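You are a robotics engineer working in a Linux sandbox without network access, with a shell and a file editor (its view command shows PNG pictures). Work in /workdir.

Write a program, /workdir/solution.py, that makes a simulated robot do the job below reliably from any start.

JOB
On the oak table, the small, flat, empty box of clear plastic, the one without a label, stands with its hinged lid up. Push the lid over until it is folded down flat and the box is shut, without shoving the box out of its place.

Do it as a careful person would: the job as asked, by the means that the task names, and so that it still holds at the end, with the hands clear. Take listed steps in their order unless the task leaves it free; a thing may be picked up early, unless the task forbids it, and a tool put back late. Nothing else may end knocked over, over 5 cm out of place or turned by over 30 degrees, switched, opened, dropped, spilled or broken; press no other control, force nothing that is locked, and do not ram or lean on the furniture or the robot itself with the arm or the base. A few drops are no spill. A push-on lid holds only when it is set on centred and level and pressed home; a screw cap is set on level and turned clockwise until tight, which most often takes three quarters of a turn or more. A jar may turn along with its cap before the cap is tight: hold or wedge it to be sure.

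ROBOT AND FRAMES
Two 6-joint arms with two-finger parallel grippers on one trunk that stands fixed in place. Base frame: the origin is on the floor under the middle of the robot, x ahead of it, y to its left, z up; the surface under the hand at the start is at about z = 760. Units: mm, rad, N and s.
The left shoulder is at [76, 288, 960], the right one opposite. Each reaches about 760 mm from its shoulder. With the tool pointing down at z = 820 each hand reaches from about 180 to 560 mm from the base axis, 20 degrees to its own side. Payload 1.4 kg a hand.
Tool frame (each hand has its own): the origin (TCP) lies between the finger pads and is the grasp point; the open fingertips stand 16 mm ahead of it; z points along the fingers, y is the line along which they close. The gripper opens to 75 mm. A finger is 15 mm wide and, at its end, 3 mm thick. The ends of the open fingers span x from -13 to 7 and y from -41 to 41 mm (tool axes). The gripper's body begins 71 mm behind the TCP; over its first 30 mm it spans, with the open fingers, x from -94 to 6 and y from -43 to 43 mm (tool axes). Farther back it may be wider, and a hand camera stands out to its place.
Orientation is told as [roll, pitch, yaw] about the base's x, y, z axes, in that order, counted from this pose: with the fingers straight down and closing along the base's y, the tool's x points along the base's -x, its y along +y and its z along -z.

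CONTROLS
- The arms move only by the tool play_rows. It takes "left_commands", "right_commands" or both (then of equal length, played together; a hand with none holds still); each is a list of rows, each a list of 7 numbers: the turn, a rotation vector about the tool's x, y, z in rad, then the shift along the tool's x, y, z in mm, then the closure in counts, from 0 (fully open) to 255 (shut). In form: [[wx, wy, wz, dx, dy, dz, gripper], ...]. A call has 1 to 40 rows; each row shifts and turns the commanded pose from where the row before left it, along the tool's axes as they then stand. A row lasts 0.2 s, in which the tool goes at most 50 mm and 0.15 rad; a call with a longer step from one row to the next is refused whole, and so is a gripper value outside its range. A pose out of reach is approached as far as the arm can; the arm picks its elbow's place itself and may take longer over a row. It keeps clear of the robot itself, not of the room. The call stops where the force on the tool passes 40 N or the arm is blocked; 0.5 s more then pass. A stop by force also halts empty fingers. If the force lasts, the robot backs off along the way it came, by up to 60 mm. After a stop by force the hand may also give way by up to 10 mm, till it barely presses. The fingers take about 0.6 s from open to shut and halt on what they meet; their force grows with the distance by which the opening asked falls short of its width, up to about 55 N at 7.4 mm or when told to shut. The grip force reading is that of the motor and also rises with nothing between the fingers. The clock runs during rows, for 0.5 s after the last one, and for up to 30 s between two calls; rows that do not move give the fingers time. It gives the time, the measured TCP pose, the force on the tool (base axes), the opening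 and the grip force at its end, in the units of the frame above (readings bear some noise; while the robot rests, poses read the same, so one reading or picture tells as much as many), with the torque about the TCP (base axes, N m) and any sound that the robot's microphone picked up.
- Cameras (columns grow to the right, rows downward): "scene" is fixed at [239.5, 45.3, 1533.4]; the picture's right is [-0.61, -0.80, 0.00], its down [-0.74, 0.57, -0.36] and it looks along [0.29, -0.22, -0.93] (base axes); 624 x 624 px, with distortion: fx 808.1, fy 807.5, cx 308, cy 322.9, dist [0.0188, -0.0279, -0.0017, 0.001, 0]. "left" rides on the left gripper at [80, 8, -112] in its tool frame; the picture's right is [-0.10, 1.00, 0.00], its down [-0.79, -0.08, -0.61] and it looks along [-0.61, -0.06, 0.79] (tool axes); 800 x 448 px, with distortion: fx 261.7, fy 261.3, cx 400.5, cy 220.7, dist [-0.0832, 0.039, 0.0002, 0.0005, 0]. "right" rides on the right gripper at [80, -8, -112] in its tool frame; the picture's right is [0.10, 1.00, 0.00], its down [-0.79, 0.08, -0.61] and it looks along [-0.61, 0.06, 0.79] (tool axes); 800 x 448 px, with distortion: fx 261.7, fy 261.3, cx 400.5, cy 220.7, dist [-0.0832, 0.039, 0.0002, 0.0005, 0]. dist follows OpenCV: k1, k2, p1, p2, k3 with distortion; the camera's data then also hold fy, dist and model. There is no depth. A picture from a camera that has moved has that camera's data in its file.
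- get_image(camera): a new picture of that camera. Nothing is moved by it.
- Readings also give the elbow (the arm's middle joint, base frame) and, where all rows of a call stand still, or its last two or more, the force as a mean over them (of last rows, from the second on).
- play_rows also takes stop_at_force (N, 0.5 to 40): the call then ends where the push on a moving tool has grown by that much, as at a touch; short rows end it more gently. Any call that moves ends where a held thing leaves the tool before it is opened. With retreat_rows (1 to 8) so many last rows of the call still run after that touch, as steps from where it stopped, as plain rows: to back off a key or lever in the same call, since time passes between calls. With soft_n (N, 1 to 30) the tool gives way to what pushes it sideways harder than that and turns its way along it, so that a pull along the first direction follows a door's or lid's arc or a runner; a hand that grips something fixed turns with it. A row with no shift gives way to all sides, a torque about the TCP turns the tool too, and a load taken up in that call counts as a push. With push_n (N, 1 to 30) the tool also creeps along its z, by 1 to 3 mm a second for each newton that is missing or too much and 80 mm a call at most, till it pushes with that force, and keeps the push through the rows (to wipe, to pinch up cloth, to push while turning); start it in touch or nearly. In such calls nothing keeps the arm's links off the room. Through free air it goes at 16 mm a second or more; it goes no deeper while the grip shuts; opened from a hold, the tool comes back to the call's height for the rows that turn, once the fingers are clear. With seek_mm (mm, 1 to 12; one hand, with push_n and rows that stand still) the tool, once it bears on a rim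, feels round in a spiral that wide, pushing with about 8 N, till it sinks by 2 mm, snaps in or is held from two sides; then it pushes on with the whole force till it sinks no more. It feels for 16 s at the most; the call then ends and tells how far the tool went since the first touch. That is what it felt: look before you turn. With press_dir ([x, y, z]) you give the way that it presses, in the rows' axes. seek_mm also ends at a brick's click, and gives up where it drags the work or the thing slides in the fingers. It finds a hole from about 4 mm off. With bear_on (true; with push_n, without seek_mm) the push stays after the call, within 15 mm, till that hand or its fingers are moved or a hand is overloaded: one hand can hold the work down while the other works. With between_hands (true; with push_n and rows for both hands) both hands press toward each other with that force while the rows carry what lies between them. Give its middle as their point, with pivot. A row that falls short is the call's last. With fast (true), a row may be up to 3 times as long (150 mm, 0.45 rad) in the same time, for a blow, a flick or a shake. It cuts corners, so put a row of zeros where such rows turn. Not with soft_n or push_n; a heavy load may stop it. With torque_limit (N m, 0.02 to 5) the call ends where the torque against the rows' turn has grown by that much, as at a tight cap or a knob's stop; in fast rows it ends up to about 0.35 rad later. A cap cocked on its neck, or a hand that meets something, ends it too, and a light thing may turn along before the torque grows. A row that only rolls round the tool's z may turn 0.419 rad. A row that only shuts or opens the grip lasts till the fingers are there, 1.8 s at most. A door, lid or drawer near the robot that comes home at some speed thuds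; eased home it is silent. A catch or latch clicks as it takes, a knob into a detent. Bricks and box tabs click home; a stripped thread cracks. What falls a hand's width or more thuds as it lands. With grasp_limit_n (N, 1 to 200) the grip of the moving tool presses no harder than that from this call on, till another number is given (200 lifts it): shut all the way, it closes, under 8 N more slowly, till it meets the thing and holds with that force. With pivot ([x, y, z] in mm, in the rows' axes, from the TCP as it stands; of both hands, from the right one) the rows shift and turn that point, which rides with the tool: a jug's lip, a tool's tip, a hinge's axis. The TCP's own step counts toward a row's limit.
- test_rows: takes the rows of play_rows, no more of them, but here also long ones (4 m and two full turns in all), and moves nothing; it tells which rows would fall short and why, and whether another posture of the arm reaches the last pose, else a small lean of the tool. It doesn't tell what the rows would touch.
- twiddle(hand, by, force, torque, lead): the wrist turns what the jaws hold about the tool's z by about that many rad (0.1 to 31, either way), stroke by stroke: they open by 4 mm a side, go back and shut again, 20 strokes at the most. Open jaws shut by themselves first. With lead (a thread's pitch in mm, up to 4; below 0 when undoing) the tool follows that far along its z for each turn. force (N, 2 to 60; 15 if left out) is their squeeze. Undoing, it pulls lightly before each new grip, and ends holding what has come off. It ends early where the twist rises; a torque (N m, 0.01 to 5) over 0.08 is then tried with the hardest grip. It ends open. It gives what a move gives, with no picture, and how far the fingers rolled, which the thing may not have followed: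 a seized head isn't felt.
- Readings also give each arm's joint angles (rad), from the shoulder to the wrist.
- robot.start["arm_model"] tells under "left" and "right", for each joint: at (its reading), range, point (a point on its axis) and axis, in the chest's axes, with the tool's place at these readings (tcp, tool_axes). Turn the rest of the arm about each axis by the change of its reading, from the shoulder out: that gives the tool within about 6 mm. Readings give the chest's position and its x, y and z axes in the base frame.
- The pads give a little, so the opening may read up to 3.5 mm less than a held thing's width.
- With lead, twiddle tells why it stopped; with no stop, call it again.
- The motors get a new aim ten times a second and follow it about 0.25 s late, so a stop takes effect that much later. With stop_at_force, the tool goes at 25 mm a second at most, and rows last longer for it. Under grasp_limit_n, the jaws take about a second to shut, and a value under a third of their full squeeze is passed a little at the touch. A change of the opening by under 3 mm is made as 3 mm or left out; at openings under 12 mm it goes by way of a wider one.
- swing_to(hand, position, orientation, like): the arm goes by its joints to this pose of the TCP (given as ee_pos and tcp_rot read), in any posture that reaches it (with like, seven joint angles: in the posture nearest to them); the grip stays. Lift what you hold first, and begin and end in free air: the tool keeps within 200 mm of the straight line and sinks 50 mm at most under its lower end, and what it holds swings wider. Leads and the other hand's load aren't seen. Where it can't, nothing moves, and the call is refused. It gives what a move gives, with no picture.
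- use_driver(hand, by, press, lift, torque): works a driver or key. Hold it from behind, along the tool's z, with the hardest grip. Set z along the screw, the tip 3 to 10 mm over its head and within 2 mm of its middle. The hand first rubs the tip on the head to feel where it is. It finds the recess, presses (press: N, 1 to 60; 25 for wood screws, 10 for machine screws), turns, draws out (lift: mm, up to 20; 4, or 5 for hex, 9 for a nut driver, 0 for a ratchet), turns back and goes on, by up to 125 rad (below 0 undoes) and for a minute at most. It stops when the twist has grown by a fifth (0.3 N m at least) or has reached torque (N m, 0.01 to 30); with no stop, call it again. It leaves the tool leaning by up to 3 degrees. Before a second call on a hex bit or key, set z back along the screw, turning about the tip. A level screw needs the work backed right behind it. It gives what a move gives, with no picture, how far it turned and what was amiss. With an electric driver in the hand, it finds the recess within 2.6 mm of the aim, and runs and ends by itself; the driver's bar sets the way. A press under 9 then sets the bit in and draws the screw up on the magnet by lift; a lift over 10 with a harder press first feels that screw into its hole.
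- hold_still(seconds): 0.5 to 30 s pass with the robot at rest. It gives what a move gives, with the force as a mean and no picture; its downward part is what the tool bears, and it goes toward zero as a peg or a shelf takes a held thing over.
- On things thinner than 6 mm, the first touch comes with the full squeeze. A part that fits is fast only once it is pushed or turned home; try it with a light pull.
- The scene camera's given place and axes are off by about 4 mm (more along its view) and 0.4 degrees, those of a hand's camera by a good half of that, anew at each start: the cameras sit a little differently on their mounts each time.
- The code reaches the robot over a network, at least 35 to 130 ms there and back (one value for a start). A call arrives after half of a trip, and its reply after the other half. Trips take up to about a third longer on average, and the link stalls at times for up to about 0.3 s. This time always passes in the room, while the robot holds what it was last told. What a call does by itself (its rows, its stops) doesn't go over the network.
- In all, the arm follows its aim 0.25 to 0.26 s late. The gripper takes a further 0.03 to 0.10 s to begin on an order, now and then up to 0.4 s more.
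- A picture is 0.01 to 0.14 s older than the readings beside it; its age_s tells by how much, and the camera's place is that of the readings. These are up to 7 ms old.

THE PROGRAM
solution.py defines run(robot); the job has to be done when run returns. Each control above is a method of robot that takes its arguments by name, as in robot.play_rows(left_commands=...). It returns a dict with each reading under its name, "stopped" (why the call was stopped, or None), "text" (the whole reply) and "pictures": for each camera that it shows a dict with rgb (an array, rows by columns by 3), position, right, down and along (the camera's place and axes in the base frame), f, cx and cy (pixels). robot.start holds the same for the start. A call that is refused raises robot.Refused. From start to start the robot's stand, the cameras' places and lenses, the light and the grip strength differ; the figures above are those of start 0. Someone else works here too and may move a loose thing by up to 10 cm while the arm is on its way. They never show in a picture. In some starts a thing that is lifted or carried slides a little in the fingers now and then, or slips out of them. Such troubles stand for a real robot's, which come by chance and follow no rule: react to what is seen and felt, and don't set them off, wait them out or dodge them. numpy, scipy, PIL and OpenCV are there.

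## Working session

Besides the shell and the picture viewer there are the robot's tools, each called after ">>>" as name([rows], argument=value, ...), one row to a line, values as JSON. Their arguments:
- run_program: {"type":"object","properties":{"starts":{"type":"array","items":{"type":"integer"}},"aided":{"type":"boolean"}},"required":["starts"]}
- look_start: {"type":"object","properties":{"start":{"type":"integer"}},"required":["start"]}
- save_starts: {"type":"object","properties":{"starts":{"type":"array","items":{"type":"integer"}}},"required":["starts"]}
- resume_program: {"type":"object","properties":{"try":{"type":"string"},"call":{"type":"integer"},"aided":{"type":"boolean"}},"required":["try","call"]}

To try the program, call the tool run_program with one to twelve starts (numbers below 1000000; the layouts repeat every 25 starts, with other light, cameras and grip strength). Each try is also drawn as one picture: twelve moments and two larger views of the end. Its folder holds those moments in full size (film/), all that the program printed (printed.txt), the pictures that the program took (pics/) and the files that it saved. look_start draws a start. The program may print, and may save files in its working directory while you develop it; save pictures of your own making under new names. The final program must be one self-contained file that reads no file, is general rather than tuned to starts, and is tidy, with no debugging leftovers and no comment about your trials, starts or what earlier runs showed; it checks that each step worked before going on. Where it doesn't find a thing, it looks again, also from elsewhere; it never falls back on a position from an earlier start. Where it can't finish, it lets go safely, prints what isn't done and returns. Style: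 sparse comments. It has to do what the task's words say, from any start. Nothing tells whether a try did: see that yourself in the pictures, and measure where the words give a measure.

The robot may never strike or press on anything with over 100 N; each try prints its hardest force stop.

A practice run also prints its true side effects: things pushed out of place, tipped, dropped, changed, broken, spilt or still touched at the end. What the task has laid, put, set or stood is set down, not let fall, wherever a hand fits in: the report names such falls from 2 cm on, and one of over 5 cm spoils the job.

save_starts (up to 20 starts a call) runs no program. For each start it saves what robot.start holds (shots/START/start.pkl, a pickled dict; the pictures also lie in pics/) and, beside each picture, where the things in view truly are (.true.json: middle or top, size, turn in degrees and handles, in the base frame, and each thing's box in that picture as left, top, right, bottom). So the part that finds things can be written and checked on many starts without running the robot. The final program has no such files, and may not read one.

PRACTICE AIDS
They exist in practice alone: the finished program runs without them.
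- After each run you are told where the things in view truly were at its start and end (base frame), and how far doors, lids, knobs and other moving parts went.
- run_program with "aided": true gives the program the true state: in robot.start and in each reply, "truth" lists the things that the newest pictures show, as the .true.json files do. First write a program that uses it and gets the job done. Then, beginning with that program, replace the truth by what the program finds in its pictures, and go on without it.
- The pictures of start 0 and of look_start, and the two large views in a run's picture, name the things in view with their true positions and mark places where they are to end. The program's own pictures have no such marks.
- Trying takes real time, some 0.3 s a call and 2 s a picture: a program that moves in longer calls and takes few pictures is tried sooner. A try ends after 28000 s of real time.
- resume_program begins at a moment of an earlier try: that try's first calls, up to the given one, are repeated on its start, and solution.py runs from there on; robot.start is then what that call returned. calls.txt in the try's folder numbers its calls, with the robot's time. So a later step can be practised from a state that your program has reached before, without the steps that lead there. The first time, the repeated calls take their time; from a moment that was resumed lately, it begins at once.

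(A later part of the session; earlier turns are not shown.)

View /workdir/final_close.png

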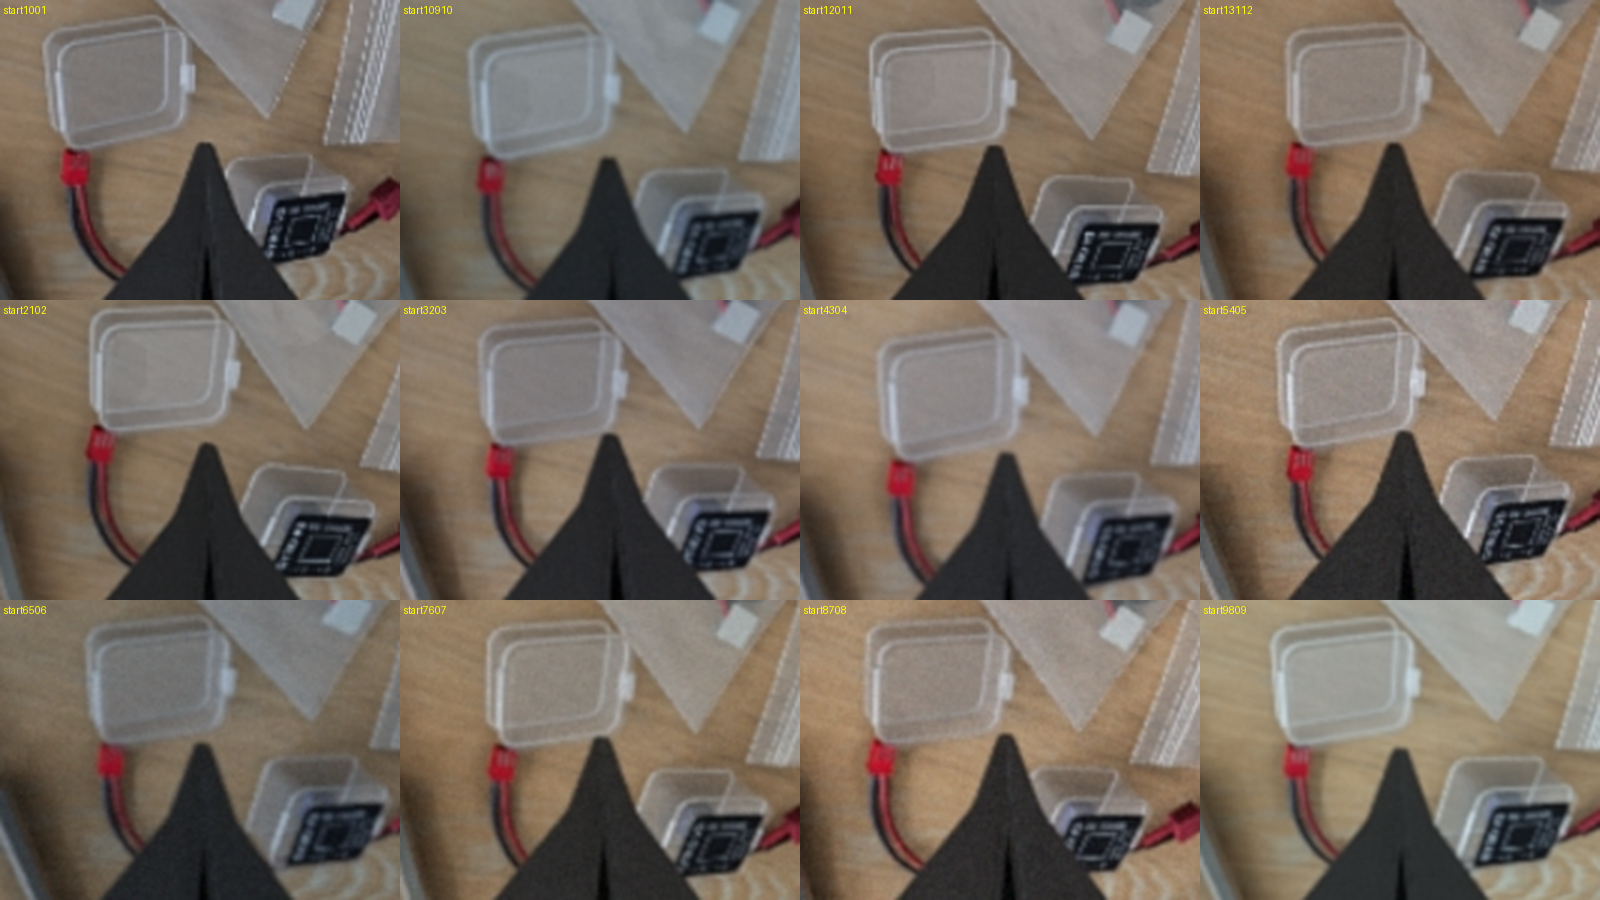

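>>> run_program(starts=[214213,315314,416415,517516,618617,719718,820819,921920,123021,234122,345223,456324])

```text
start 214213: the program ran to its end; ended at 48 s after 35 calls; force stops 0; side effects: none; picture: runs/016_start214213/film.png
truly, at the start (base frame, mm): flat parts box lid middle [575.0, 26.0, 789.0], turned to 90.0 degrees (shut 0.0, open 170.0); insulating tape middle [445.0, 10.0, 769.0], turned 90.0 degrees; pliers middle [453.0, -198.0, 768.0], turned 94.0 degrees; servo extension lead middle [559.0, 223.0, 761.0]; corner zip bag middle [545.0, 285.0, 761.0], turned 90.0 degrees; silver hex driver middle [574.0, -26.0, 763.0], turned 90.0 degrees; deep-dish wheel middle [586.0, -183.0, 765.0], turned 100.0 degrees; parts tray middle [455.0, 420.0, 770.0], turned 88.0 degrees; brown screw carton lid middle [575.0, -248.0, 773.0], turned 93.0 degrees; deep-dish wheel middle [605.0, -123.0, 765.0], turned -11.0 degrees; silver can motor middle [597.0, 180.0, 767.0], turned -10.0 degrees; brown screw carton middle [575.0, -248.0, 768.0], turned 93.0 degrees; small red plug middle [591.0, 6.0, 762.0], turned 105.0 degrees; bare-ended red wire middle [598.0, 192.0, 762.0]; deep-dish wheel middle [617.0, -158.0, 765.0], turned -48.0 degrees; purple speed controller middle [606.0, 134.0, 765.0], turned 62.0 degrees
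truly, at the end (base frame, mm): flat parts box lid middle [593.0, 33.0, 773.0], turned to -0.0 degrees (shut 0.0, open 170.0); pliers middle [453.0, -198.0, 768.0], turned 94.0 degrees; parts tray middle [455.0, 420.0, 770.0], turned 88.0 degrees; corner zip bag middle [545.0, 285.0, 761.0], turned 90.0 degrees; servo extension lead middle [559.0, 223.0, 761.0]; brown screw carton lid middle [575.0, -248.0, 773.0], turned 93.0 degrees; brown screw carton middle [575.0, -248.0, 768.0], turned 93.0 degrees; 300 mAh battery pack middle [550.0, 422.0, 765.0], turned 84.0 degrees; insulating tape middle [445.0, 10.0, 769.0], turned 90.0 degrees; hex driver middle [420.0, 590.0, 766.0], turned 94.0 degrees; deep-dish wheel middle [586.0, -183.0, 765.0], turned 100.0 degrees; silver can motor middle [597.0, 180.0, 767.0], turned -10.0 degrees; bare-ended red wire middle [598.0, 192.0, 762.0]; grey parts carton lid middle [610.0, -406.0, 787.0], turned -177.0 degrees; servo socket middle [613.0, 205.0, 762.0], turned 30.0 degrees; grey parts carton middle [610.0, -406.0, 777.0], turned -177.0 degrees
truly, parts that move: flat parts box lid turns from 0 (shut) to 170 (open) degrees: 90 at the start, -0 to 90 on the way, -0 at the end; labelled parts box lid turns from 0 (shut) to 170 (open) degrees: -0 at the start, -0 to -0 on the way, -0 at the end
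The box is shut.

start 315314: the program ran to its end; ended at 50 s after 39 calls; force stops 0; side effects: none; picture: runs/016_start315314/film.png
truly, at the start (base frame, mm): flat parts box lid middle [575.0, -25.0, 789.0], turned to 90.0 degrees (shut 0.0, open 170.0); insulating tape middle [445.0, -40.0, 769.0], turned 90.0 degrees; pliers middle [453.0, -249.0, 768.0], turned 94.0 degrees; servo extension lead middle [559.0, 173.0, 761.0]; corner zip bag middle [545.0, 235.0, 761.0], turned 90.0 degrees; parts tray middle [455.0, 370.0, 770.0], turned 88.0 degrees; silver hex driver middle [574.0, -76.0, 763.0], turned 90.0 degrees; deep-dish wheel middle [586.0, -233.0, 765.0], turned 100.0 degrees; silver can motor middle [597.0, 130.0, 767.0], turned -10.0 degrees; deep-dish wheel middle [605.0, -173.0, 765.0], turned -11.0 degrees; brown screw carton lid middle [575.0, -298.0, 773.0], turned 93.0 degrees; small red plug middle [591.0, -44.0, 762.0], turned 105.0 degrees; brown screw carton middle [575.0, -298.0, 768.0], turned 93.0 degrees; purple speed controller middle [606.0, 84.0, 765.0], turned 62.0 degrees; flat parts box middle [593.0, -16.0, 765.0], turned 114.0 degrees; deep-dish wheel middle [617.0, -208.0, 765.0], turned -48.0 degrees
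truly, at the end (base frame, mm): flat parts box lid middle [593.0, -16.0, 773.0], turned to -0.0 degrees (shut 0.0, open 170.0); pliers middle [453.0, -249.0, 768.0], turned 94.0 degrees; parts tray middle [455.0, 370.0, 770.0], turned 88.0 degrees; long silver screw middle [505.0, 296.0, 762.0], turned 90.0 degrees; long silver screw middle [526.0, 290.0, 762.0], turned 90.0 degrees; hex driver middle [420.0, 540.0, 766.0], turned 94.0 degrees; corner zip bag middle [545.0, 235.0, 761.0], turned 90.0 degrees; brown screw carton lid middle [575.0, -298.0, 773.0], turned 93.0 degrees; insulating tape middle [445.0, -40.0, 769.0], turned 90.0 degrees; 300 mAh battery pack middle [550.0, 372.0, 765.0], turned 84.0 degrees; brown screw carton middle [575.0, -298.0, 768.0], turned 93.0 degrees; servo extension lead middle [559.0, 173.0, 761.0]; deep-dish wheel middle [586.0, -233.0, 765.0], turned 100.0 degrees; deep-dish wheel middle [605.0, -173.0, 765.0], turned -11.0 degrees; deep-dish wheel middle [617.0, -208.0, 765.0], turned -48.0 degrees; bare-ended red wire middle [598.0, 142.0, 762.0]
truly, parts that move: flat parts box lid turns from 0 (shut) to 170 (open) degrees: 90 at the start, -0 to 90 on the way, -0 at the end; labelled parts box lid turns from 0 (shut) to 170 (open) degrees: -0 at the start, -0 to -0 on the way, -0 at the end
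The box is shut.

start 416415: the program ran to its end; ended at 49 s after 37 calls; force stops 0; side effects: none; picture: runs/016_start416415/film.png
truly, at the start (base frame, mm): flat parts box lid middle [575.0, 25.0, 789.0], turned to 90.0 degrees (shut 0.0, open 170.0); pliers middle [453.0, -199.0, 768.0], turned 94.0 degrees; servo extension lead middle [559.0, 223.0, 761.0]; corner zip bag middle [545.0, 285.0, 761.0], turned 90.0 degrees; insulating tape middle [445.0, 10.0, 769.0], turned 90.0 degrees; silver can motor middle [597.0, 180.0, 767.0], turned -10.0 degrees; purple speed controller middle [606.0, 134.0, 765.0], turned 62.0 degrees; servo socket middle [613.0, 204.0, 762.0], turned 30.0 degrees; brown screw carton lid middle [575.0, -248.0, 773.0], turned 93.0 degrees; deep-dish wheel middle [586.0, -183.0, 765.0], turned 100.0 degrees; black motor wire middle [620.0, 160.0, 762.0]; servo plug middle [623.0, 216.0, 762.0], turned -5.0 degrees; brown screw carton middle [575.0, -248.0, 768.0], turned 93.0 degrees; parts tray middle [455.0, 420.0, 770.0], turned 88.0 degrees; fan bag middle [593.0, 85.0, 762.0], turned 90.0 degrees; black controller lead middle [635.0, 155.0, 761.0]
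truly, at the end (base frame, mm): flat parts box lid middle [592.0, 33.0, 773.0], turned to -0.0 degrees (shut 0.0, open 170.0); pliers middle [453.0, -199.0, 768.0], turned 94.0 degrees; parts tray middle [455.0, 420.0, 770.0], turned 88.0 degrees; corner zip bag middle [545.0, 285.0, 761.0], turned 90.0 degrees; servo extension lead middle [559.0, 223.0, 761.0]; brown screw carton lid middle [575.0, -248.0, 773.0], turned 93.0 degrees; brown screw carton middle [575.0, -248.0, 768.0], turned 93.0 degrees; 300 mAh battery pack middle [550.0, 422.0, 765.0], turned 84.0 degrees; 300 mAh pack plug middle [528.0, 456.0, 763.0], turned -168.0 degrees; insulating tape middle [445.0, 10.0, 769.0], turned 90.0 degrees; hex driver middle [420.0, 590.0, 766.0], turned 94.0 degrees; deep-dish wheel middle [586.0, -183.0, 765.0], turned 100.0 degrees; silver can motor middle [597.0, 180.0, 767.0], turned -10.0 degrees; bare-ended red wire middle [598.0, 192.0, 762.0]; grey parts carton lid middle [610.0, -406.0, 787.0], turned -178.0 degrees; servo socket middle [613.0, 204.0, 762.0], turned 30.0 degrees
truly, parts that move: flat parts box lid turns from 0 (shut) to 170 (open) degrees: 90 at the start, -0 to 90 on the way, -0 at the end; labelled parts box lid turns from 0 (shut) to 170 (open) degrees: -0 at the start, -0 to -0 on the way, -0 at the end
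The box is shut.

start 517516: the program ran to its end; ended at 45 s after 37 calls; force stops 0; side effects: none; picture: runs/016_start517516/film.png
truly, at the start (base frame, mm): flat parts box lid middle [575.0, -25.0, 789.0], turned to 90.0 degrees (shut 0.0, open 170.0); pliers middle [453.0, -249.0, 768.0], turned 94.0 degrees; insulating tape middle [445.0, -40.0, 769.0], turned 90.0 degrees; deep-dish wheel middle [586.0, -233.0, 765.0], turned 100.0 degrees; brown screw carton lid middle [575.0, -298.0, 773.0], turned 93.0 degrees; brown screw carton middle [575.0, -298.0, 768.0], turned 93.0 degrees; silver hex driver middle [574.0, -76.0, 763.0], turned 90.0 degrees; deep-dish wheel middle [605.0, -173.0, 765.0], turned -11.0 degrees; deep-dish wheel middle [617.0, -208.0, 765.0], turned -48.0 degrees; servo extension lead middle [559.0, 173.0, 761.0]; corner zip bag middle [545.0, 235.0, 761.0], turned 90.0 degrees; parts tray middle [455.0, 370.0, 770.0], turned 88.0 degrees; grey-spoked wheel middle [628.0, -147.0, 764.0], turned 63.0 degrees; small red plug middle [591.0, -44.0, 762.0], turned 105.0 degrees; deep-dish wheel middle [634.0, -237.0, 765.0], turned -122.0 degrees; grey-spoked wheel middle [649.0, -167.0, 764.0], turned 26.0 degrees
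truly, at the end (base frame, mm): flat parts box lid middle [592.0, -17.0, 773.0], turned to -0.0 degrees (shut 0.0, open 170.0); pliers middle [453.0, -249.0, 768.0], turned 94.0 degrees; parts tray middle [455.0, 370.0, 770.0], turned 88.0 degrees; black cap screw middle [471.0, 331.0, 766.0], turned 88.0 degrees; black cap screw middle [427.0, 423.0, 766.0], turned 88.0 degrees; black cap screw middle [485.0, 334.0, 766.0], turned 88.0 degrees; long silver screw middle [505.0, 296.0, 762.0], turned 90.0 degrees; black cap screw middle [474.0, 422.0, 766.0], turned 88.0 degrees; long silver screw middle [526.0, 290.0, 762.0], turned 90.0 degrees; hex driver middle [420.0, 540.0, 766.0], turned 94.0 degrees; corner zip bag middle [545.0, 235.0, 761.0], turned 90.0 degrees; 300 mAh pack plug middle [528.0, 406.0, 763.0], turned -168.0 degrees; brown screw carton lid middle [575.0, -298.0, 773.0], turned 93.0 degrees; 300 mAh battery pack middle [550.0, 372.0, 765.0], turned 84.0 degrees; insulating tape middle [445.0, -40.0, 769.0], turned 90.0 degrees; brown screw carton middle [575.0, -298.0, 768.0], turned 93.0 degrees
truly, parts that move: flat parts box lid turns from 0 (shut) to 170 (open) degrees: 90 at the start, -0 to 90 on the way, -0 at the end; labelled parts box lid turns from 0 (shut) to 170 (open) degrees: -0 at the start, -0 to -0 on the way, -0 at the end
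The box is shut.

start 618617: the program ran to its end; ended at 50 s after 35 calls; force stops 0; side effects: none; picture: runs/016_start618617/film.png
truly, at the start (base frame, mm): flat parts box lid middle [575.0, 25.0, 789.0], turned to 90.0 degrees (shut 0.0, open 170.0); pliers middle [453.0, -199.0, 768.0], turned 94.0 degrees; insulating tape middle [445.0, 10.0, 769.0], turned 90.0 degrees; brown screw carton lid middle [575.0, -248.0, 773.0], turned 93.0 degrees; deep-dish wheel middle [586.0, -183.0, 765.0], turned 100.0 degrees; brown screw carton middle [575.0, -248.0, 768.0], turned 93.0 degrees; deep-dish wheel middle [605.0, -123.0, 765.0], turned -11.0 degrees; silver hex driver middle [574.0, -26.0, 763.0], turned 90.0 degrees; deep-dish wheel middle [617.0, -158.0, 765.0], turned -48.0 degrees; deep-dish wheel middle [634.0, -187.0, 765.0], turned -122.0 degrees; grey-spoked wheel middle [628.0, -97.0, 764.0], turned 63.0 degrees; small red plug middle [591.0, 6.0, 762.0], turned 105.0 degrees; grey-spoked wheel middle [649.0, -117.0, 764.0], turned 26.0 degrees; deep-dish wheel middle [655.0, -154.0, 765.0], turned -85.0 degrees; flat parts box middle [593.0, 34.0, 765.0], turned 114.0 degrees; servo extension lead middle [559.0, 223.0, 761.0]
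truly, at the end (base frame, mm): flat parts box lid middle [594.0, 33.0, 773.0], turned to -0.0 degrees (shut 0.0, open 170.0); pliers middle [453.0, -199.0, 768.0], turned 94.0 degrees; parts tray middle [455.0, 420.0, 770.0], turned 88.0 degrees; corner zip bag middle [545.0, 285.0, 761.0], turned 90.0 degrees; servo extension lead middle [559.0, 223.0, 761.0]; brown screw carton lid middle [575.0, -248.0, 773.0], turned 93.0 degrees; brown screw carton middle [575.0, -248.0, 768.0], turned 93.0 degrees; 300 mAh battery pack middle [550.0, 422.0, 765.0], turned 84.0 degrees; 300 mAh pack plug middle [528.0, 456.0, 763.0], turned -168.0 degrees; insulating tape middle [445.0, 10.0, 769.0], turned 90.0 degrees; hex driver middle [420.0, 590.0, 766.0], turned 94.0 degrees; red battery lead middle [546.0, 451.0, 764.0]; black battery lead middle [548.0, 453.0, 764.0]; deep-dish wheel middle [586.0, -183.0, 765.0], turned 100.0 degrees; silver can motor middle [597.0, 180.0, 767.0], turned -10.0 degrees; bare-ended red wire middle [598.0, 192.0, 762.0]
truly, parts that move: flat parts box lid turns from 0 (shut) to 170 (open) degrees: 90 at the start, -0 to 90 on the way, -0 at the end; labelled parts box lid turns from 0 (shut) to 170 (open) degrees: -0 at the start, -0 to -0 on the way, -0 at the end
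The box is shut.

start 719718: the program ran to its end; ended at 51 s after 39 calls; force stops 0; side effects: none; picture: runs/016_start719718/film.png
truly, at the start (base frame, mm): flat parts box lid middle [575.0, -25.0, 789.0], turned to 90.0 degrees (shut 0.0, open 170.0); insulating tape middle [445.0, -40.0, 769.0], turned 90.0 degrees; pliers middle [453.0, -249.0, 768.0], turned 94.0 degrees; servo extension lead middle [559.0, 173.0, 761.0]; corner zip bag middle [545.0, 235.0, 761.0], turned 90.0 degrees; silver can motor middle [597.0, 130.0, 767.0], turned -10.0 degrees; purple speed controller middle [606.0, 84.0, 765.0], turned 62.0 degrees; fan bag middle [593.0, 35.0, 762.0], turned 90.0 degrees; parts tray middle [455.0, 370.0, 770.0], turned 88.0 degrees; flat parts box middle [593.0, -16.0, 765.0], turned 114.0 degrees; silver hex driver middle [574.0, -76.0, 763.0], turned 90.0 degrees; deep-dish wheel middle [586.0, -233.0, 765.0], turned 100.0 degrees; small cooling fan middle [616.0, 32.0, 762.0], turned 90.0 degrees; small red plug middle [591.0, -44.0, 762.0], turned 105.0 degrees; brown screw carton lid middle [575.0, -298.0, 773.0], turned 93.0 degrees; black controller lead middle [635.0, 105.0, 761.0]
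truly, at the end (base frame, mm): flat parts box lid middle [593.0, -17.0, 773.0], turned to -0.0 degrees (shut 0.0, open 170.0); pliers middle [453.0, -249.0, 768.0], turned 94.0 degrees; parts tray middle [455.0, 370.0, 770.0], turned 88.0 degrees; long silver screw middle [526.0, 290.0, 762.0], turned 90.0 degrees; hex driver middle [420.0, 540.0, 766.0], turned 94.0 degrees; corner zip bag middle [545.0, 235.0, 761.0], turned 90.0 degrees; 300 mAh pack plug middle [528.0, 406.0, 763.0], turned -168.0 degrees; 300 mAh battery pack middle [550.0, 372.0, 765.0], turned 84.0 degrees; insulating tape middle [445.0, -40.0, 769.0], turned 90.0 degrees; brown screw carton lid middle [575.0, -298.0, 773.0], turned 93.0 degrees; brown screw carton middle [575.0, -298.0, 768.0], turned 93.0 degrees; servo extension lead middle [559.0, 173.0, 761.0]; deep-dish wheel middle [586.0, -233.0, 765.0], turned 100.0 degrees; deep-dish wheel middle [605.0, -173.0, 765.0], turned -11.0 degrees; deep-dish wheel middle [617.0, -208.0, 765.0], turned -48.0 degrees; bare-ended red wire middle [598.0, 142.0, 762.0]
truly, parts that move: flat parts box lid turns from 0 (shut) to 170 (open) degrees: 90 at the start, -0 to 90 on the way, -0 at the end; labelled parts box lid turns from 0 (shut) to 170 (open) degrees: -0 at the start, -0 to -0 on the way, -0 at the end
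The box is shut.

start 820819: the program ran to its end; ended at 43 s after 27 calls; force stops 0; side effects: none; picture: runs/016_start820819/film.png
truly, at the start (base frame, mm): flat parts box lid middle [575.0, 25.0, 789.0], turned to 90.0 degrees (shut 0.0, open 170.0); insulating tape middle [445.0, 10.0, 769.0], turned 90.0 degrees; pliers middle [453.0, -199.0, 768.0], turned 94.0 degrees; silver hex driver middle [574.0, -26.0, 763.0], turned 90.0 degrees; deep-dish wheel middle [586.0, -183.0, 765.0], turned 100.0 degrees; servo extension lead middle [559.0, 223.0, 761.0]; deep-dish wheel middle [605.0, -123.0, 765.0], turned -11.0 degrees; small red plug middle [591.0, 6.0, 762.0], turned 105.0 degrees; corner zip bag middle [545.0, 285.0, 761.0], turned 90.0 degrees; brown screw carton lid middle [575.0, -248.0, 773.0], turned 93.0 degrees; flat parts box middle [593.0, 34.0, 765.0], turned 114.0 degrees; brown screw carton middle [575.0, -248.0, 768.0], turned 93.0 degrees; deep-dish wheel middle [617.0, -158.0, 765.0], turned -48.0 degrees; grey-spoked wheel middle [628.0, -97.0, 764.0], turned 63.0 degrees; silver can motor middle [597.0, 180.0, 767.0], turned -10.0 degrees; bare-ended red wire middle [598.0, 192.0, 762.0]
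truly, at the end (base frame, mm): flat parts box lid middle [593.0, 33.0, 773.0], turned to -0.0 degrees (shut 0.0, open 170.0); pliers middle [453.0, -199.0, 768.0], turned 94.0 degrees; parts tray middle [455.0, 420.0, 770.0], turned 88.0 degrees; corner zip bag middle [545.0, 285.0, 761.0], turned 90.0 degrees; servo extension lead middle [559.0, 223.0, 761.0]; brown screw carton lid middle [575.0, -248.0, 773.0], turned 93.0 degrees; brown screw carton middle [575.0, -248.0, 768.0], turned 93.0 degrees; 300 mAh battery pack middle [550.0, 422.0, 765.0], turned 84.0 degrees; 300 mAh pack plug middle [528.0, 456.0, 763.0], turned -168.0 degrees; insulating tape middle [445.0, 10.0, 769.0], turned 90.0 degrees; hex driver middle [420.0, 590.0, 766.0], turned 94.0 degrees; deep-dish wheel middle [586.0, -183.0, 765.0], turned 100.0 degrees; red battery lead middle [546.0, 451.0, 764.0]; black battery lead middle [548.0, 453.0, 764.0]; silver can motor middle [597.0, 180.0, 767.0], turned -10.0 degrees; bare-ended red wire middle [598.0, 192.0, 762.0]
truly, parts that move: flat parts box lid turns from 0 (shut) to 170 (open) degrees: 90 at the start, -0 to 90 on the way, -0 at the end; labelled parts box lid turns from 0 (shut) to 170 (open) degrees: -0 at the start, -0 to -0 on the way, -0 at the end
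The box is shut.

start 921920: the program ran to its end; ended at 49 s after 37 calls; force stops 0; side effects: none; picture: runs/016_start921920/film.png
truly, at the start (base frame, mm): flat parts box lid middle [575.0, -25.0, 789.0], turned to 90.0 degrees (shut 0.0, open 170.0); insulating tape middle [445.0, -40.0, 769.0], turned 90.0 degrees; pliers middle [453.0, -249.0, 768.0], turned 94.0 degrees; servo extension lead middle [559.0, 173.0, 761.0]; corner zip bag middle [545.0, 235.0, 761.0], turned 90.0 degrees; parts tray middle [455.0, 370.0, 770.0], turned 88.0 degrees; silver can motor middle [597.0, 130.0, 767.0], turned -10.0 degrees; bare-ended red wire middle [598.0, 142.0, 762.0]; silver hex driver middle [574.0, -76.0, 763.0], turned 90.0 degrees; purple speed controller middle [606.0, 84.0, 765.0], turned 62.0 degrees; deep-dish wheel middle [586.0, -233.0, 765.0], turned 100.0 degrees; servo socket middle [613.0, 154.0, 762.0], turned 30.0 degrees; brown screw carton lid middle [575.0, -298.0, 773.0], turned 93.0 degrees; fan bag middle [593.0, 35.0, 762.0], turned 90.0 degrees; deep-dish wheel middle [605.0, -173.0, 765.0], turned -11.0 degrees; black motor wire middle [620.0, 110.0, 762.0]
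truly, at the end (base frame, mm): flat parts box lid middle [593.0, -17.0, 773.0], turned to -0.0 degrees (shut 0.0, open 170.0); pliers middle [453.0, -249.0, 768.0], turned 94.0 degrees; parts tray middle [455.0, 370.0, 770.0], turned 88.0 degrees; hex driver middle [420.0, 540.0, 766.0], turned 94.0 degrees; corner zip bag middle [545.0, 235.0, 761.0], turned 90.0 degrees; insulating tape middle [445.0, -40.0, 769.0], turned 90.0 degrees; brown screw carton lid middle [575.0, -298.0, 773.0], turned 93.0 degrees; 300 mAh battery pack middle [550.0, 372.0, 765.0], turned 84.0 degrees; brown screw carton middle [575.0, -298.0, 768.0], turned 93.0 degrees; servo extension lead middle [559.0, 173.0, 761.0]; deep-dish wheel middle [586.0, -233.0, 765.0], turned 100.0 degrees; deep-dish wheel middle [605.0, -173.0, 765.0], turned -11.0 degrees; deep-dish wheel middle [617.0, -208.0, 765.0], turned -48.0 degrees; bare-ended red wire middle [598.0, 142.0, 762.0]; silver can motor middle [597.0, 130.0, 767.0], turned -10.0 degrees; deep-dish wheel middle [634.0, -237.0, 765.0], turned -122.0 degrees
truly, parts that move: flat parts box lid turns from 0 (shut) to 170 (open) degrees: 90 at the start, -0 to 90 on the way, -0 at the end; labelled parts box lid turns from 0 (shut) to 170 (open) degrees: -0 at the start, -0 to -0 on the way, -0 at the end
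The box is shut.

start 123021: the program ran to its end; ended at 40 s after 27 calls; force stops 0; side effects: none; picture: runs/016_start123021/film.png
truly, at the start (base frame, mm): flat parts box lid middle [575.0, 26.0, 789.0], turned to 90.0 degrees (shut 0.0, open 170.0); insulating tape middle [445.0, 10.0, 769.0], turned 90.0 degrees; servo extension lead middle [559.0, 223.0, 761.0]; long silver screw middle [505.0, 346.0, 762.0], turned 90.0 degrees; corner zip bag middle [545.0, 285.0, 761.0], turned 90.0 degrees; long silver screw middle [526.0, 340.0, 762.0], turned 90.0 degrees; pliers middle [453.0, -198.0, 768.0], turned 94.0 degrees; parts tray middle [455.0, 420.0, 770.0], turned 88.0 degrees; silver can motor middle [597.0, 180.0, 767.0], turned -10.0 degrees; bare-ended red wire middle [598.0, 192.0, 762.0]; purple speed controller middle [606.0, 134.0, 765.0], turned 62.0 degrees; servo socket middle [613.0, 205.0, 762.0], turned 30.0 degrees; servo plug middle [623.0, 216.0, 762.0], turned -5.0 degrees; black motor wire middle [620.0, 160.0, 762.0]; fan bag middle [593.0, 85.0, 762.0], turned 90.0 degrees; gold bullet plug middle [632.0, 185.0, 761.0], turned 118.0 degrees
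truly, at the end (base frame, mm): flat parts box lid middle [593.0, 34.0, 773.0], turned to -0.0 degrees (shut 0.0, open 170.0); pliers middle [453.0, -198.0, 768.0], turned 94.0 degrees; parts tray middle [455.0, 420.0, 770.0], turned 88.0 degrees; long silver screw middle [505.0, 346.0, 762.0], turned 90.0 degrees; long silver screw middle [526.0, 340.0, 762.0], turned 90.0 degrees; corner zip bag middle [545.0, 285.0, 761.0], turned 90.0 degrees; servo extension lead middle [559.0, 223.0, 761.0]; brown screw carton lid middle [575.0, -248.0, 773.0], turned 93.0 degrees; brown screw carton middle [575.0, -248.0, 768.0], turned 93.0 degrees; 300 mAh battery pack middle [550.0, 422.0, 765.0], turned 84.0 degrees; 300 mAh pack plug middle [528.0, 456.0, 763.0], turned -168.0 degrees; insulating tape middle [445.0, 10.0, 769.0], turned 90.0 degrees; hex driver middle [420.0, 590.0, 766.0], turned 94.0 degrees; red battery lead middle [546.0, 451.0, 764.0]; black battery lead middle [547.0, 453.0, 764.0]; deep-dish wheel middle [586.0, -183.0, 765.0], turned 100.0 degrees
truly, parts that move: flat parts box lid turns from 0 (shut) to 170 (open) degrees: 90 at the start, -0 to 90 on the way, -0 at the end; labelled parts box lid turns from 0 (shut) to 170 (open) degrees: -0 at the start, -0 to -0 on the way, -0 at the end
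The box is shut.

start 234122: the program ran to its end; ended at 48 s after 37 calls; force stops 0; side effects: none; picture: runs/016_start234122/film.png
truly, at the start (base frame, mm): flat parts box lid middle [575.0, -25.0, 789.0], turned to 90.0 degrees (shut 0.0, open 170.0); pliers middle [453.0, -249.0, 768.0], turned 94.0 degrees; insulating tape middle [445.0, -40.0, 769.0], turned 90.0 degrees; servo extension lead middle [559.0, 173.0, 761.0]; corner zip bag middle [545.0, 235.0, 761.0], turned 90.0 degrees; parts tray middle [455.0, 370.0, 770.0], turned 88.0 degrees; silver can motor middle [597.0, 130.0, 767.0], turned -10.0 degrees; bare-ended red wire middle [598.0, 142.0, 762.0]; deep-dish wheel middle [586.0, -233.0, 765.0], turned 100.0 degrees; brown screw carton lid middle [575.0, -298.0, 773.0], turned 93.0 degrees; servo socket middle [613.0, 154.0, 762.0], turned 30.0 degrees; brown screw carton middle [575.0, -298.0, 768.0], turned 93.0 degrees; purple speed controller middle [606.0, 84.0, 765.0], turned 62.0 degrees; silver hex driver middle [574.0, -76.0, 763.0], turned 90.0 degrees; deep-dish wheel middle [605.0, -173.0, 765.0], turned -11.0 degrees; servo plug middle [623.0, 166.0, 762.0], turned -5.0 degrees
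truly, at the end (base frame, mm): flat parts box lid middle [593.0, -17.0, 773.0], turned to -0.0 degrees (shut 0.0, open 170.0); pliers middle [453.0, -249.0, 768.0], turned 94.0 degrees; parts tray middle [455.0, 370.0, 770.0], turned 88.0 degrees; black cap screw middle [471.0, 331.0, 766.0], turned 88.0 degrees; black cap screw middle [427.0, 423.0, 766.0], turned 88.0 degrees; black cap screw middle [485.0, 334.0, 766.0], turned 88.0 degrees; long silver screw middle [505.0, 296.0, 762.0], turned 90.0 degrees; black cap screw middle [474.0, 422.0, 766.0], turned 88.0 degrees; long silver screw middle [526.0, 290.0, 762.0], turned 90.0 degrees; hex driver middle [420.0, 540.0, 766.0], turned 94.0 degrees; corner zip bag middle [545.0, 235.0, 761.0], turned 90.0 degrees; 300 mAh pack plug middle [528.0, 406.0, 763.0], turned -168.0 degrees; 300 mAh battery pack middle [550.0, 372.0, 765.0], turned 84.0 degrees; insulating tape middle [445.0, -40.0, 769.0], turned 90.0 degrees; brown screw carton lid middle [575.0, -298.0, 773.0], turned 93.0 degrees; red battery lead middle [546.0, 401.0, 764.0]
truly, parts that move: flat parts box lid turns from 0 (shut) to 170 (open) degrees: 90 at the start, -0 to 90 on the way, -0 at the end; labelled parts box lid turns from 0 (shut) to 170 (open) degrees: -0 at the start, -0 to -0 on the way, -0 at the end
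The box is shut.

start 345223: the program ran to its end; ended at 49 s after 37 calls; force stops 0; side effects: none; picture: runs/016_start345223/film.png
truly, at the start (base frame, mm): flat parts box lid middle [575.0, -25.0, 789.0], turned to 90.0 degrees (shut 0.0, open 170.0); pliers middle [453.0, -249.0, 768.0], turned 94.0 degrees; insulating tape middle [445.0, -40.0, 769.0], turned 90.0 degrees; deep-dish wheel middle [586.0, -233.0, 765.0], turned 100.0 degrees; silver hex driver middle [574.0, -76.0, 763.0], turned 90.0 degrees; brown screw carton lid middle [575.0, -298.0, 773.0], turned 93.0 degrees; deep-dish wheel middle [605.0, -173.0, 765.0], turned -11.0 degrees; brown screw carton middle [575.0, -298.0, 768.0], turned 93.0 degrees; deep-dish wheel middle [617.0, -208.0, 765.0], turned -48.0 degrees; servo extension lead middle [559.0, 173.0, 761.0]; small red plug middle [591.0, -44.0, 762.0], turned 105.0 degrees; grey-spoked wheel middle [628.0, -147.0, 764.0], turned 63.0 degrees; corner zip bag middle [545.0, 235.0, 761.0], turned 90.0 degrees; deep-dish wheel middle [634.0, -237.0, 765.0], turned -122.0 degrees; flat parts box middle [593.0, -16.0, 765.0], turned 114.0 degrees; parts tray middle [455.0, 370.0, 770.0], turned 88.0 degrees
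truly, at the end (base frame, mm): flat parts box lid middle [593.0, -17.0, 773.0], turned to -0.0 degrees (shut 0.0, open 170.0); pliers middle [453.0, -249.0, 768.0], turned 94.0 degrees; black cap screw middle [465.0, 317.0, 766.0], turned 88.0 degrees; parts tray middle [455.0, 370.0, 770.0], turned 88.0 degrees; black cap screw middle [471.0, 331.0, 766.0], turned 88.0 degrees; black cap screw middle [480.0, 319.0, 766.0], turned 88.0 degrees; black cap screw middle [485.0, 334.0, 766.0], turned 88.0 degrees; long silver screw middle [505.0, 296.0, 762.0], turned 90.0 degrees; black cap screw middle [474.0, 422.0, 766.0], turned 88.0 degrees; long silver screw middle [526.0, 290.0, 762.0], turned 90.0 degrees; hex driver middle [420.0, 540.0, 766.0], turned 94.0 degrees; corner zip bag middle [545.0, 235.0, 761.0], turned 90.0 degrees; 300 mAh pack plug middle [528.0, 406.0, 763.0], turned -168.0 degrees; insulating tape middle [445.0, -40.0, 769.0], turned 90.0 degrees; brown screw carton lid middle [575.0, -298.0, 773.0], turned 93.0 degrees; 300 mAh battery pack middle [550.0, 372.0, 765.0], turned 84.0 degrees
truly, parts that move: flat parts box lid turns from 0 (shut) to 170 (open) degrees: 90 at the start, -0 to 90 on the way, -0 at the end; labelled parts box lid turns from 0 (shut) to 170 (open) degrees: -0 at the start, -0 to -0 on the way, -0 at the end
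The box is shut.

start 456324: the program ran to its end; ended at 45 s after 31 calls; force stops 0; side effects: none; picture: runs/016_start456324/film.png
truly, at the start (base frame, mm): flat parts box lid middle [575.0, -25.0, 789.0], turned to 90.0 degrees (shut 0.0, open 170.0); insulating tape middle [445.0, -40.0, 769.0], turned 90.0 degrees; servo extension lead middle [559.0, 173.0, 761.0]; corner zip bag middle [545.0, 235.0, 761.0], turned 90.0 degrees; long silver screw middle [505.0, 296.0, 762.0], turned 90.0 degrees; silver can motor middle [597.0, 130.0, 767.0], turned -10.0 degrees; long silver screw middle [526.0, 290.0, 762.0], turned 90.0 degrees; bare-ended red wire middle [598.0, 142.0, 762.0]; purple speed controller middle [606.0, 84.0, 765.0], turned 62.0 degrees; fan bag middle [593.0, 35.0, 762.0], turned 90.0 degrees; pliers middle [453.0, -249.0, 768.0], turned 94.0 degrees; flat parts box middle [593.0, -16.0, 765.0], turned 114.0 degrees; servo socket middle [613.0, 154.0, 762.0], turned 30.0 degrees; parts tray middle [455.0, 370.0, 770.0], turned 88.0 degrees; black motor wire middle [620.0, 110.0, 762.0]; small cooling fan middle [616.0, 32.0, 762.0], turned 90.0 degrees
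truly, at the end (base frame, mm): flat parts box lid middle [593.0, -17.0, 773.0], turned to -0.0 degrees (shut 0.0, open 170.0); pliers middle [453.0, -249.0, 768.0], turned 94.0 degrees; parts tray middle [455.0, 370.0, 770.0], turned 88.0 degrees; long silver screw middle [505.0, 296.0, 762.0], turned 90.0 degrees; long silver screw middle [526.0, 290.0, 762.0], turned 90.0 degrees; hex driver middle [420.0, 540.0, 766.0], turned 94.0 degrees; corner zip bag middle [545.0, 235.0, 761.0], turned 90.0 degrees; 300 mAh pack plug middle [528.0, 406.0, 763.0], turned -168.0 degrees; 300 mAh battery pack middle [550.0, 372.0, 765.0], turned 84.0 degrees; insulating tape middle [445.0, -40.0, 769.0], turned 90.0 degrees; brown screw carton lid middle [575.0, -298.0, 773.0], turned 93.0 degrees; brown screw carton middle [575.0, -298.0, 768.0], turned 93.0 degrees; servo extension lead middle [559.0, 173.0, 761.0]; deep-dish wheel middle [586.0, -233.0, 765.0], turned 100.0 degrees; deep-dish wheel middle [605.0, -173.0, 765.0], turned -11.0 degrees; deep-dish wheel middle [617.0, -208.0, 765.0], turned -48.0 degrees
truly, parts that move: flat parts box lid turns from 0 (shut) to 170 (open) degrees: 90 at the start, -0 to 90 on the way, -0 at the end; labelled parts box lid turns from 0 (shut) to 170 (open) degrees: -0 at the start, -0 to -0 on the way, -0 at the end
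The box is shut.
```

```bash
cd /workdir && for d in runs/015_* runs/016_*; do cmp -s $d/solution.py solution.py && cat $d/printed.txt || echo "DIFFERS $d"; echo; done | grep . | sort | uniq -c; grep -nE "open\(|truth|pickle|imwrite|\.save|json" solution.py || echo "no file access, no truth"
```

```text
     24 The box is shut.
no file access, no truth
```

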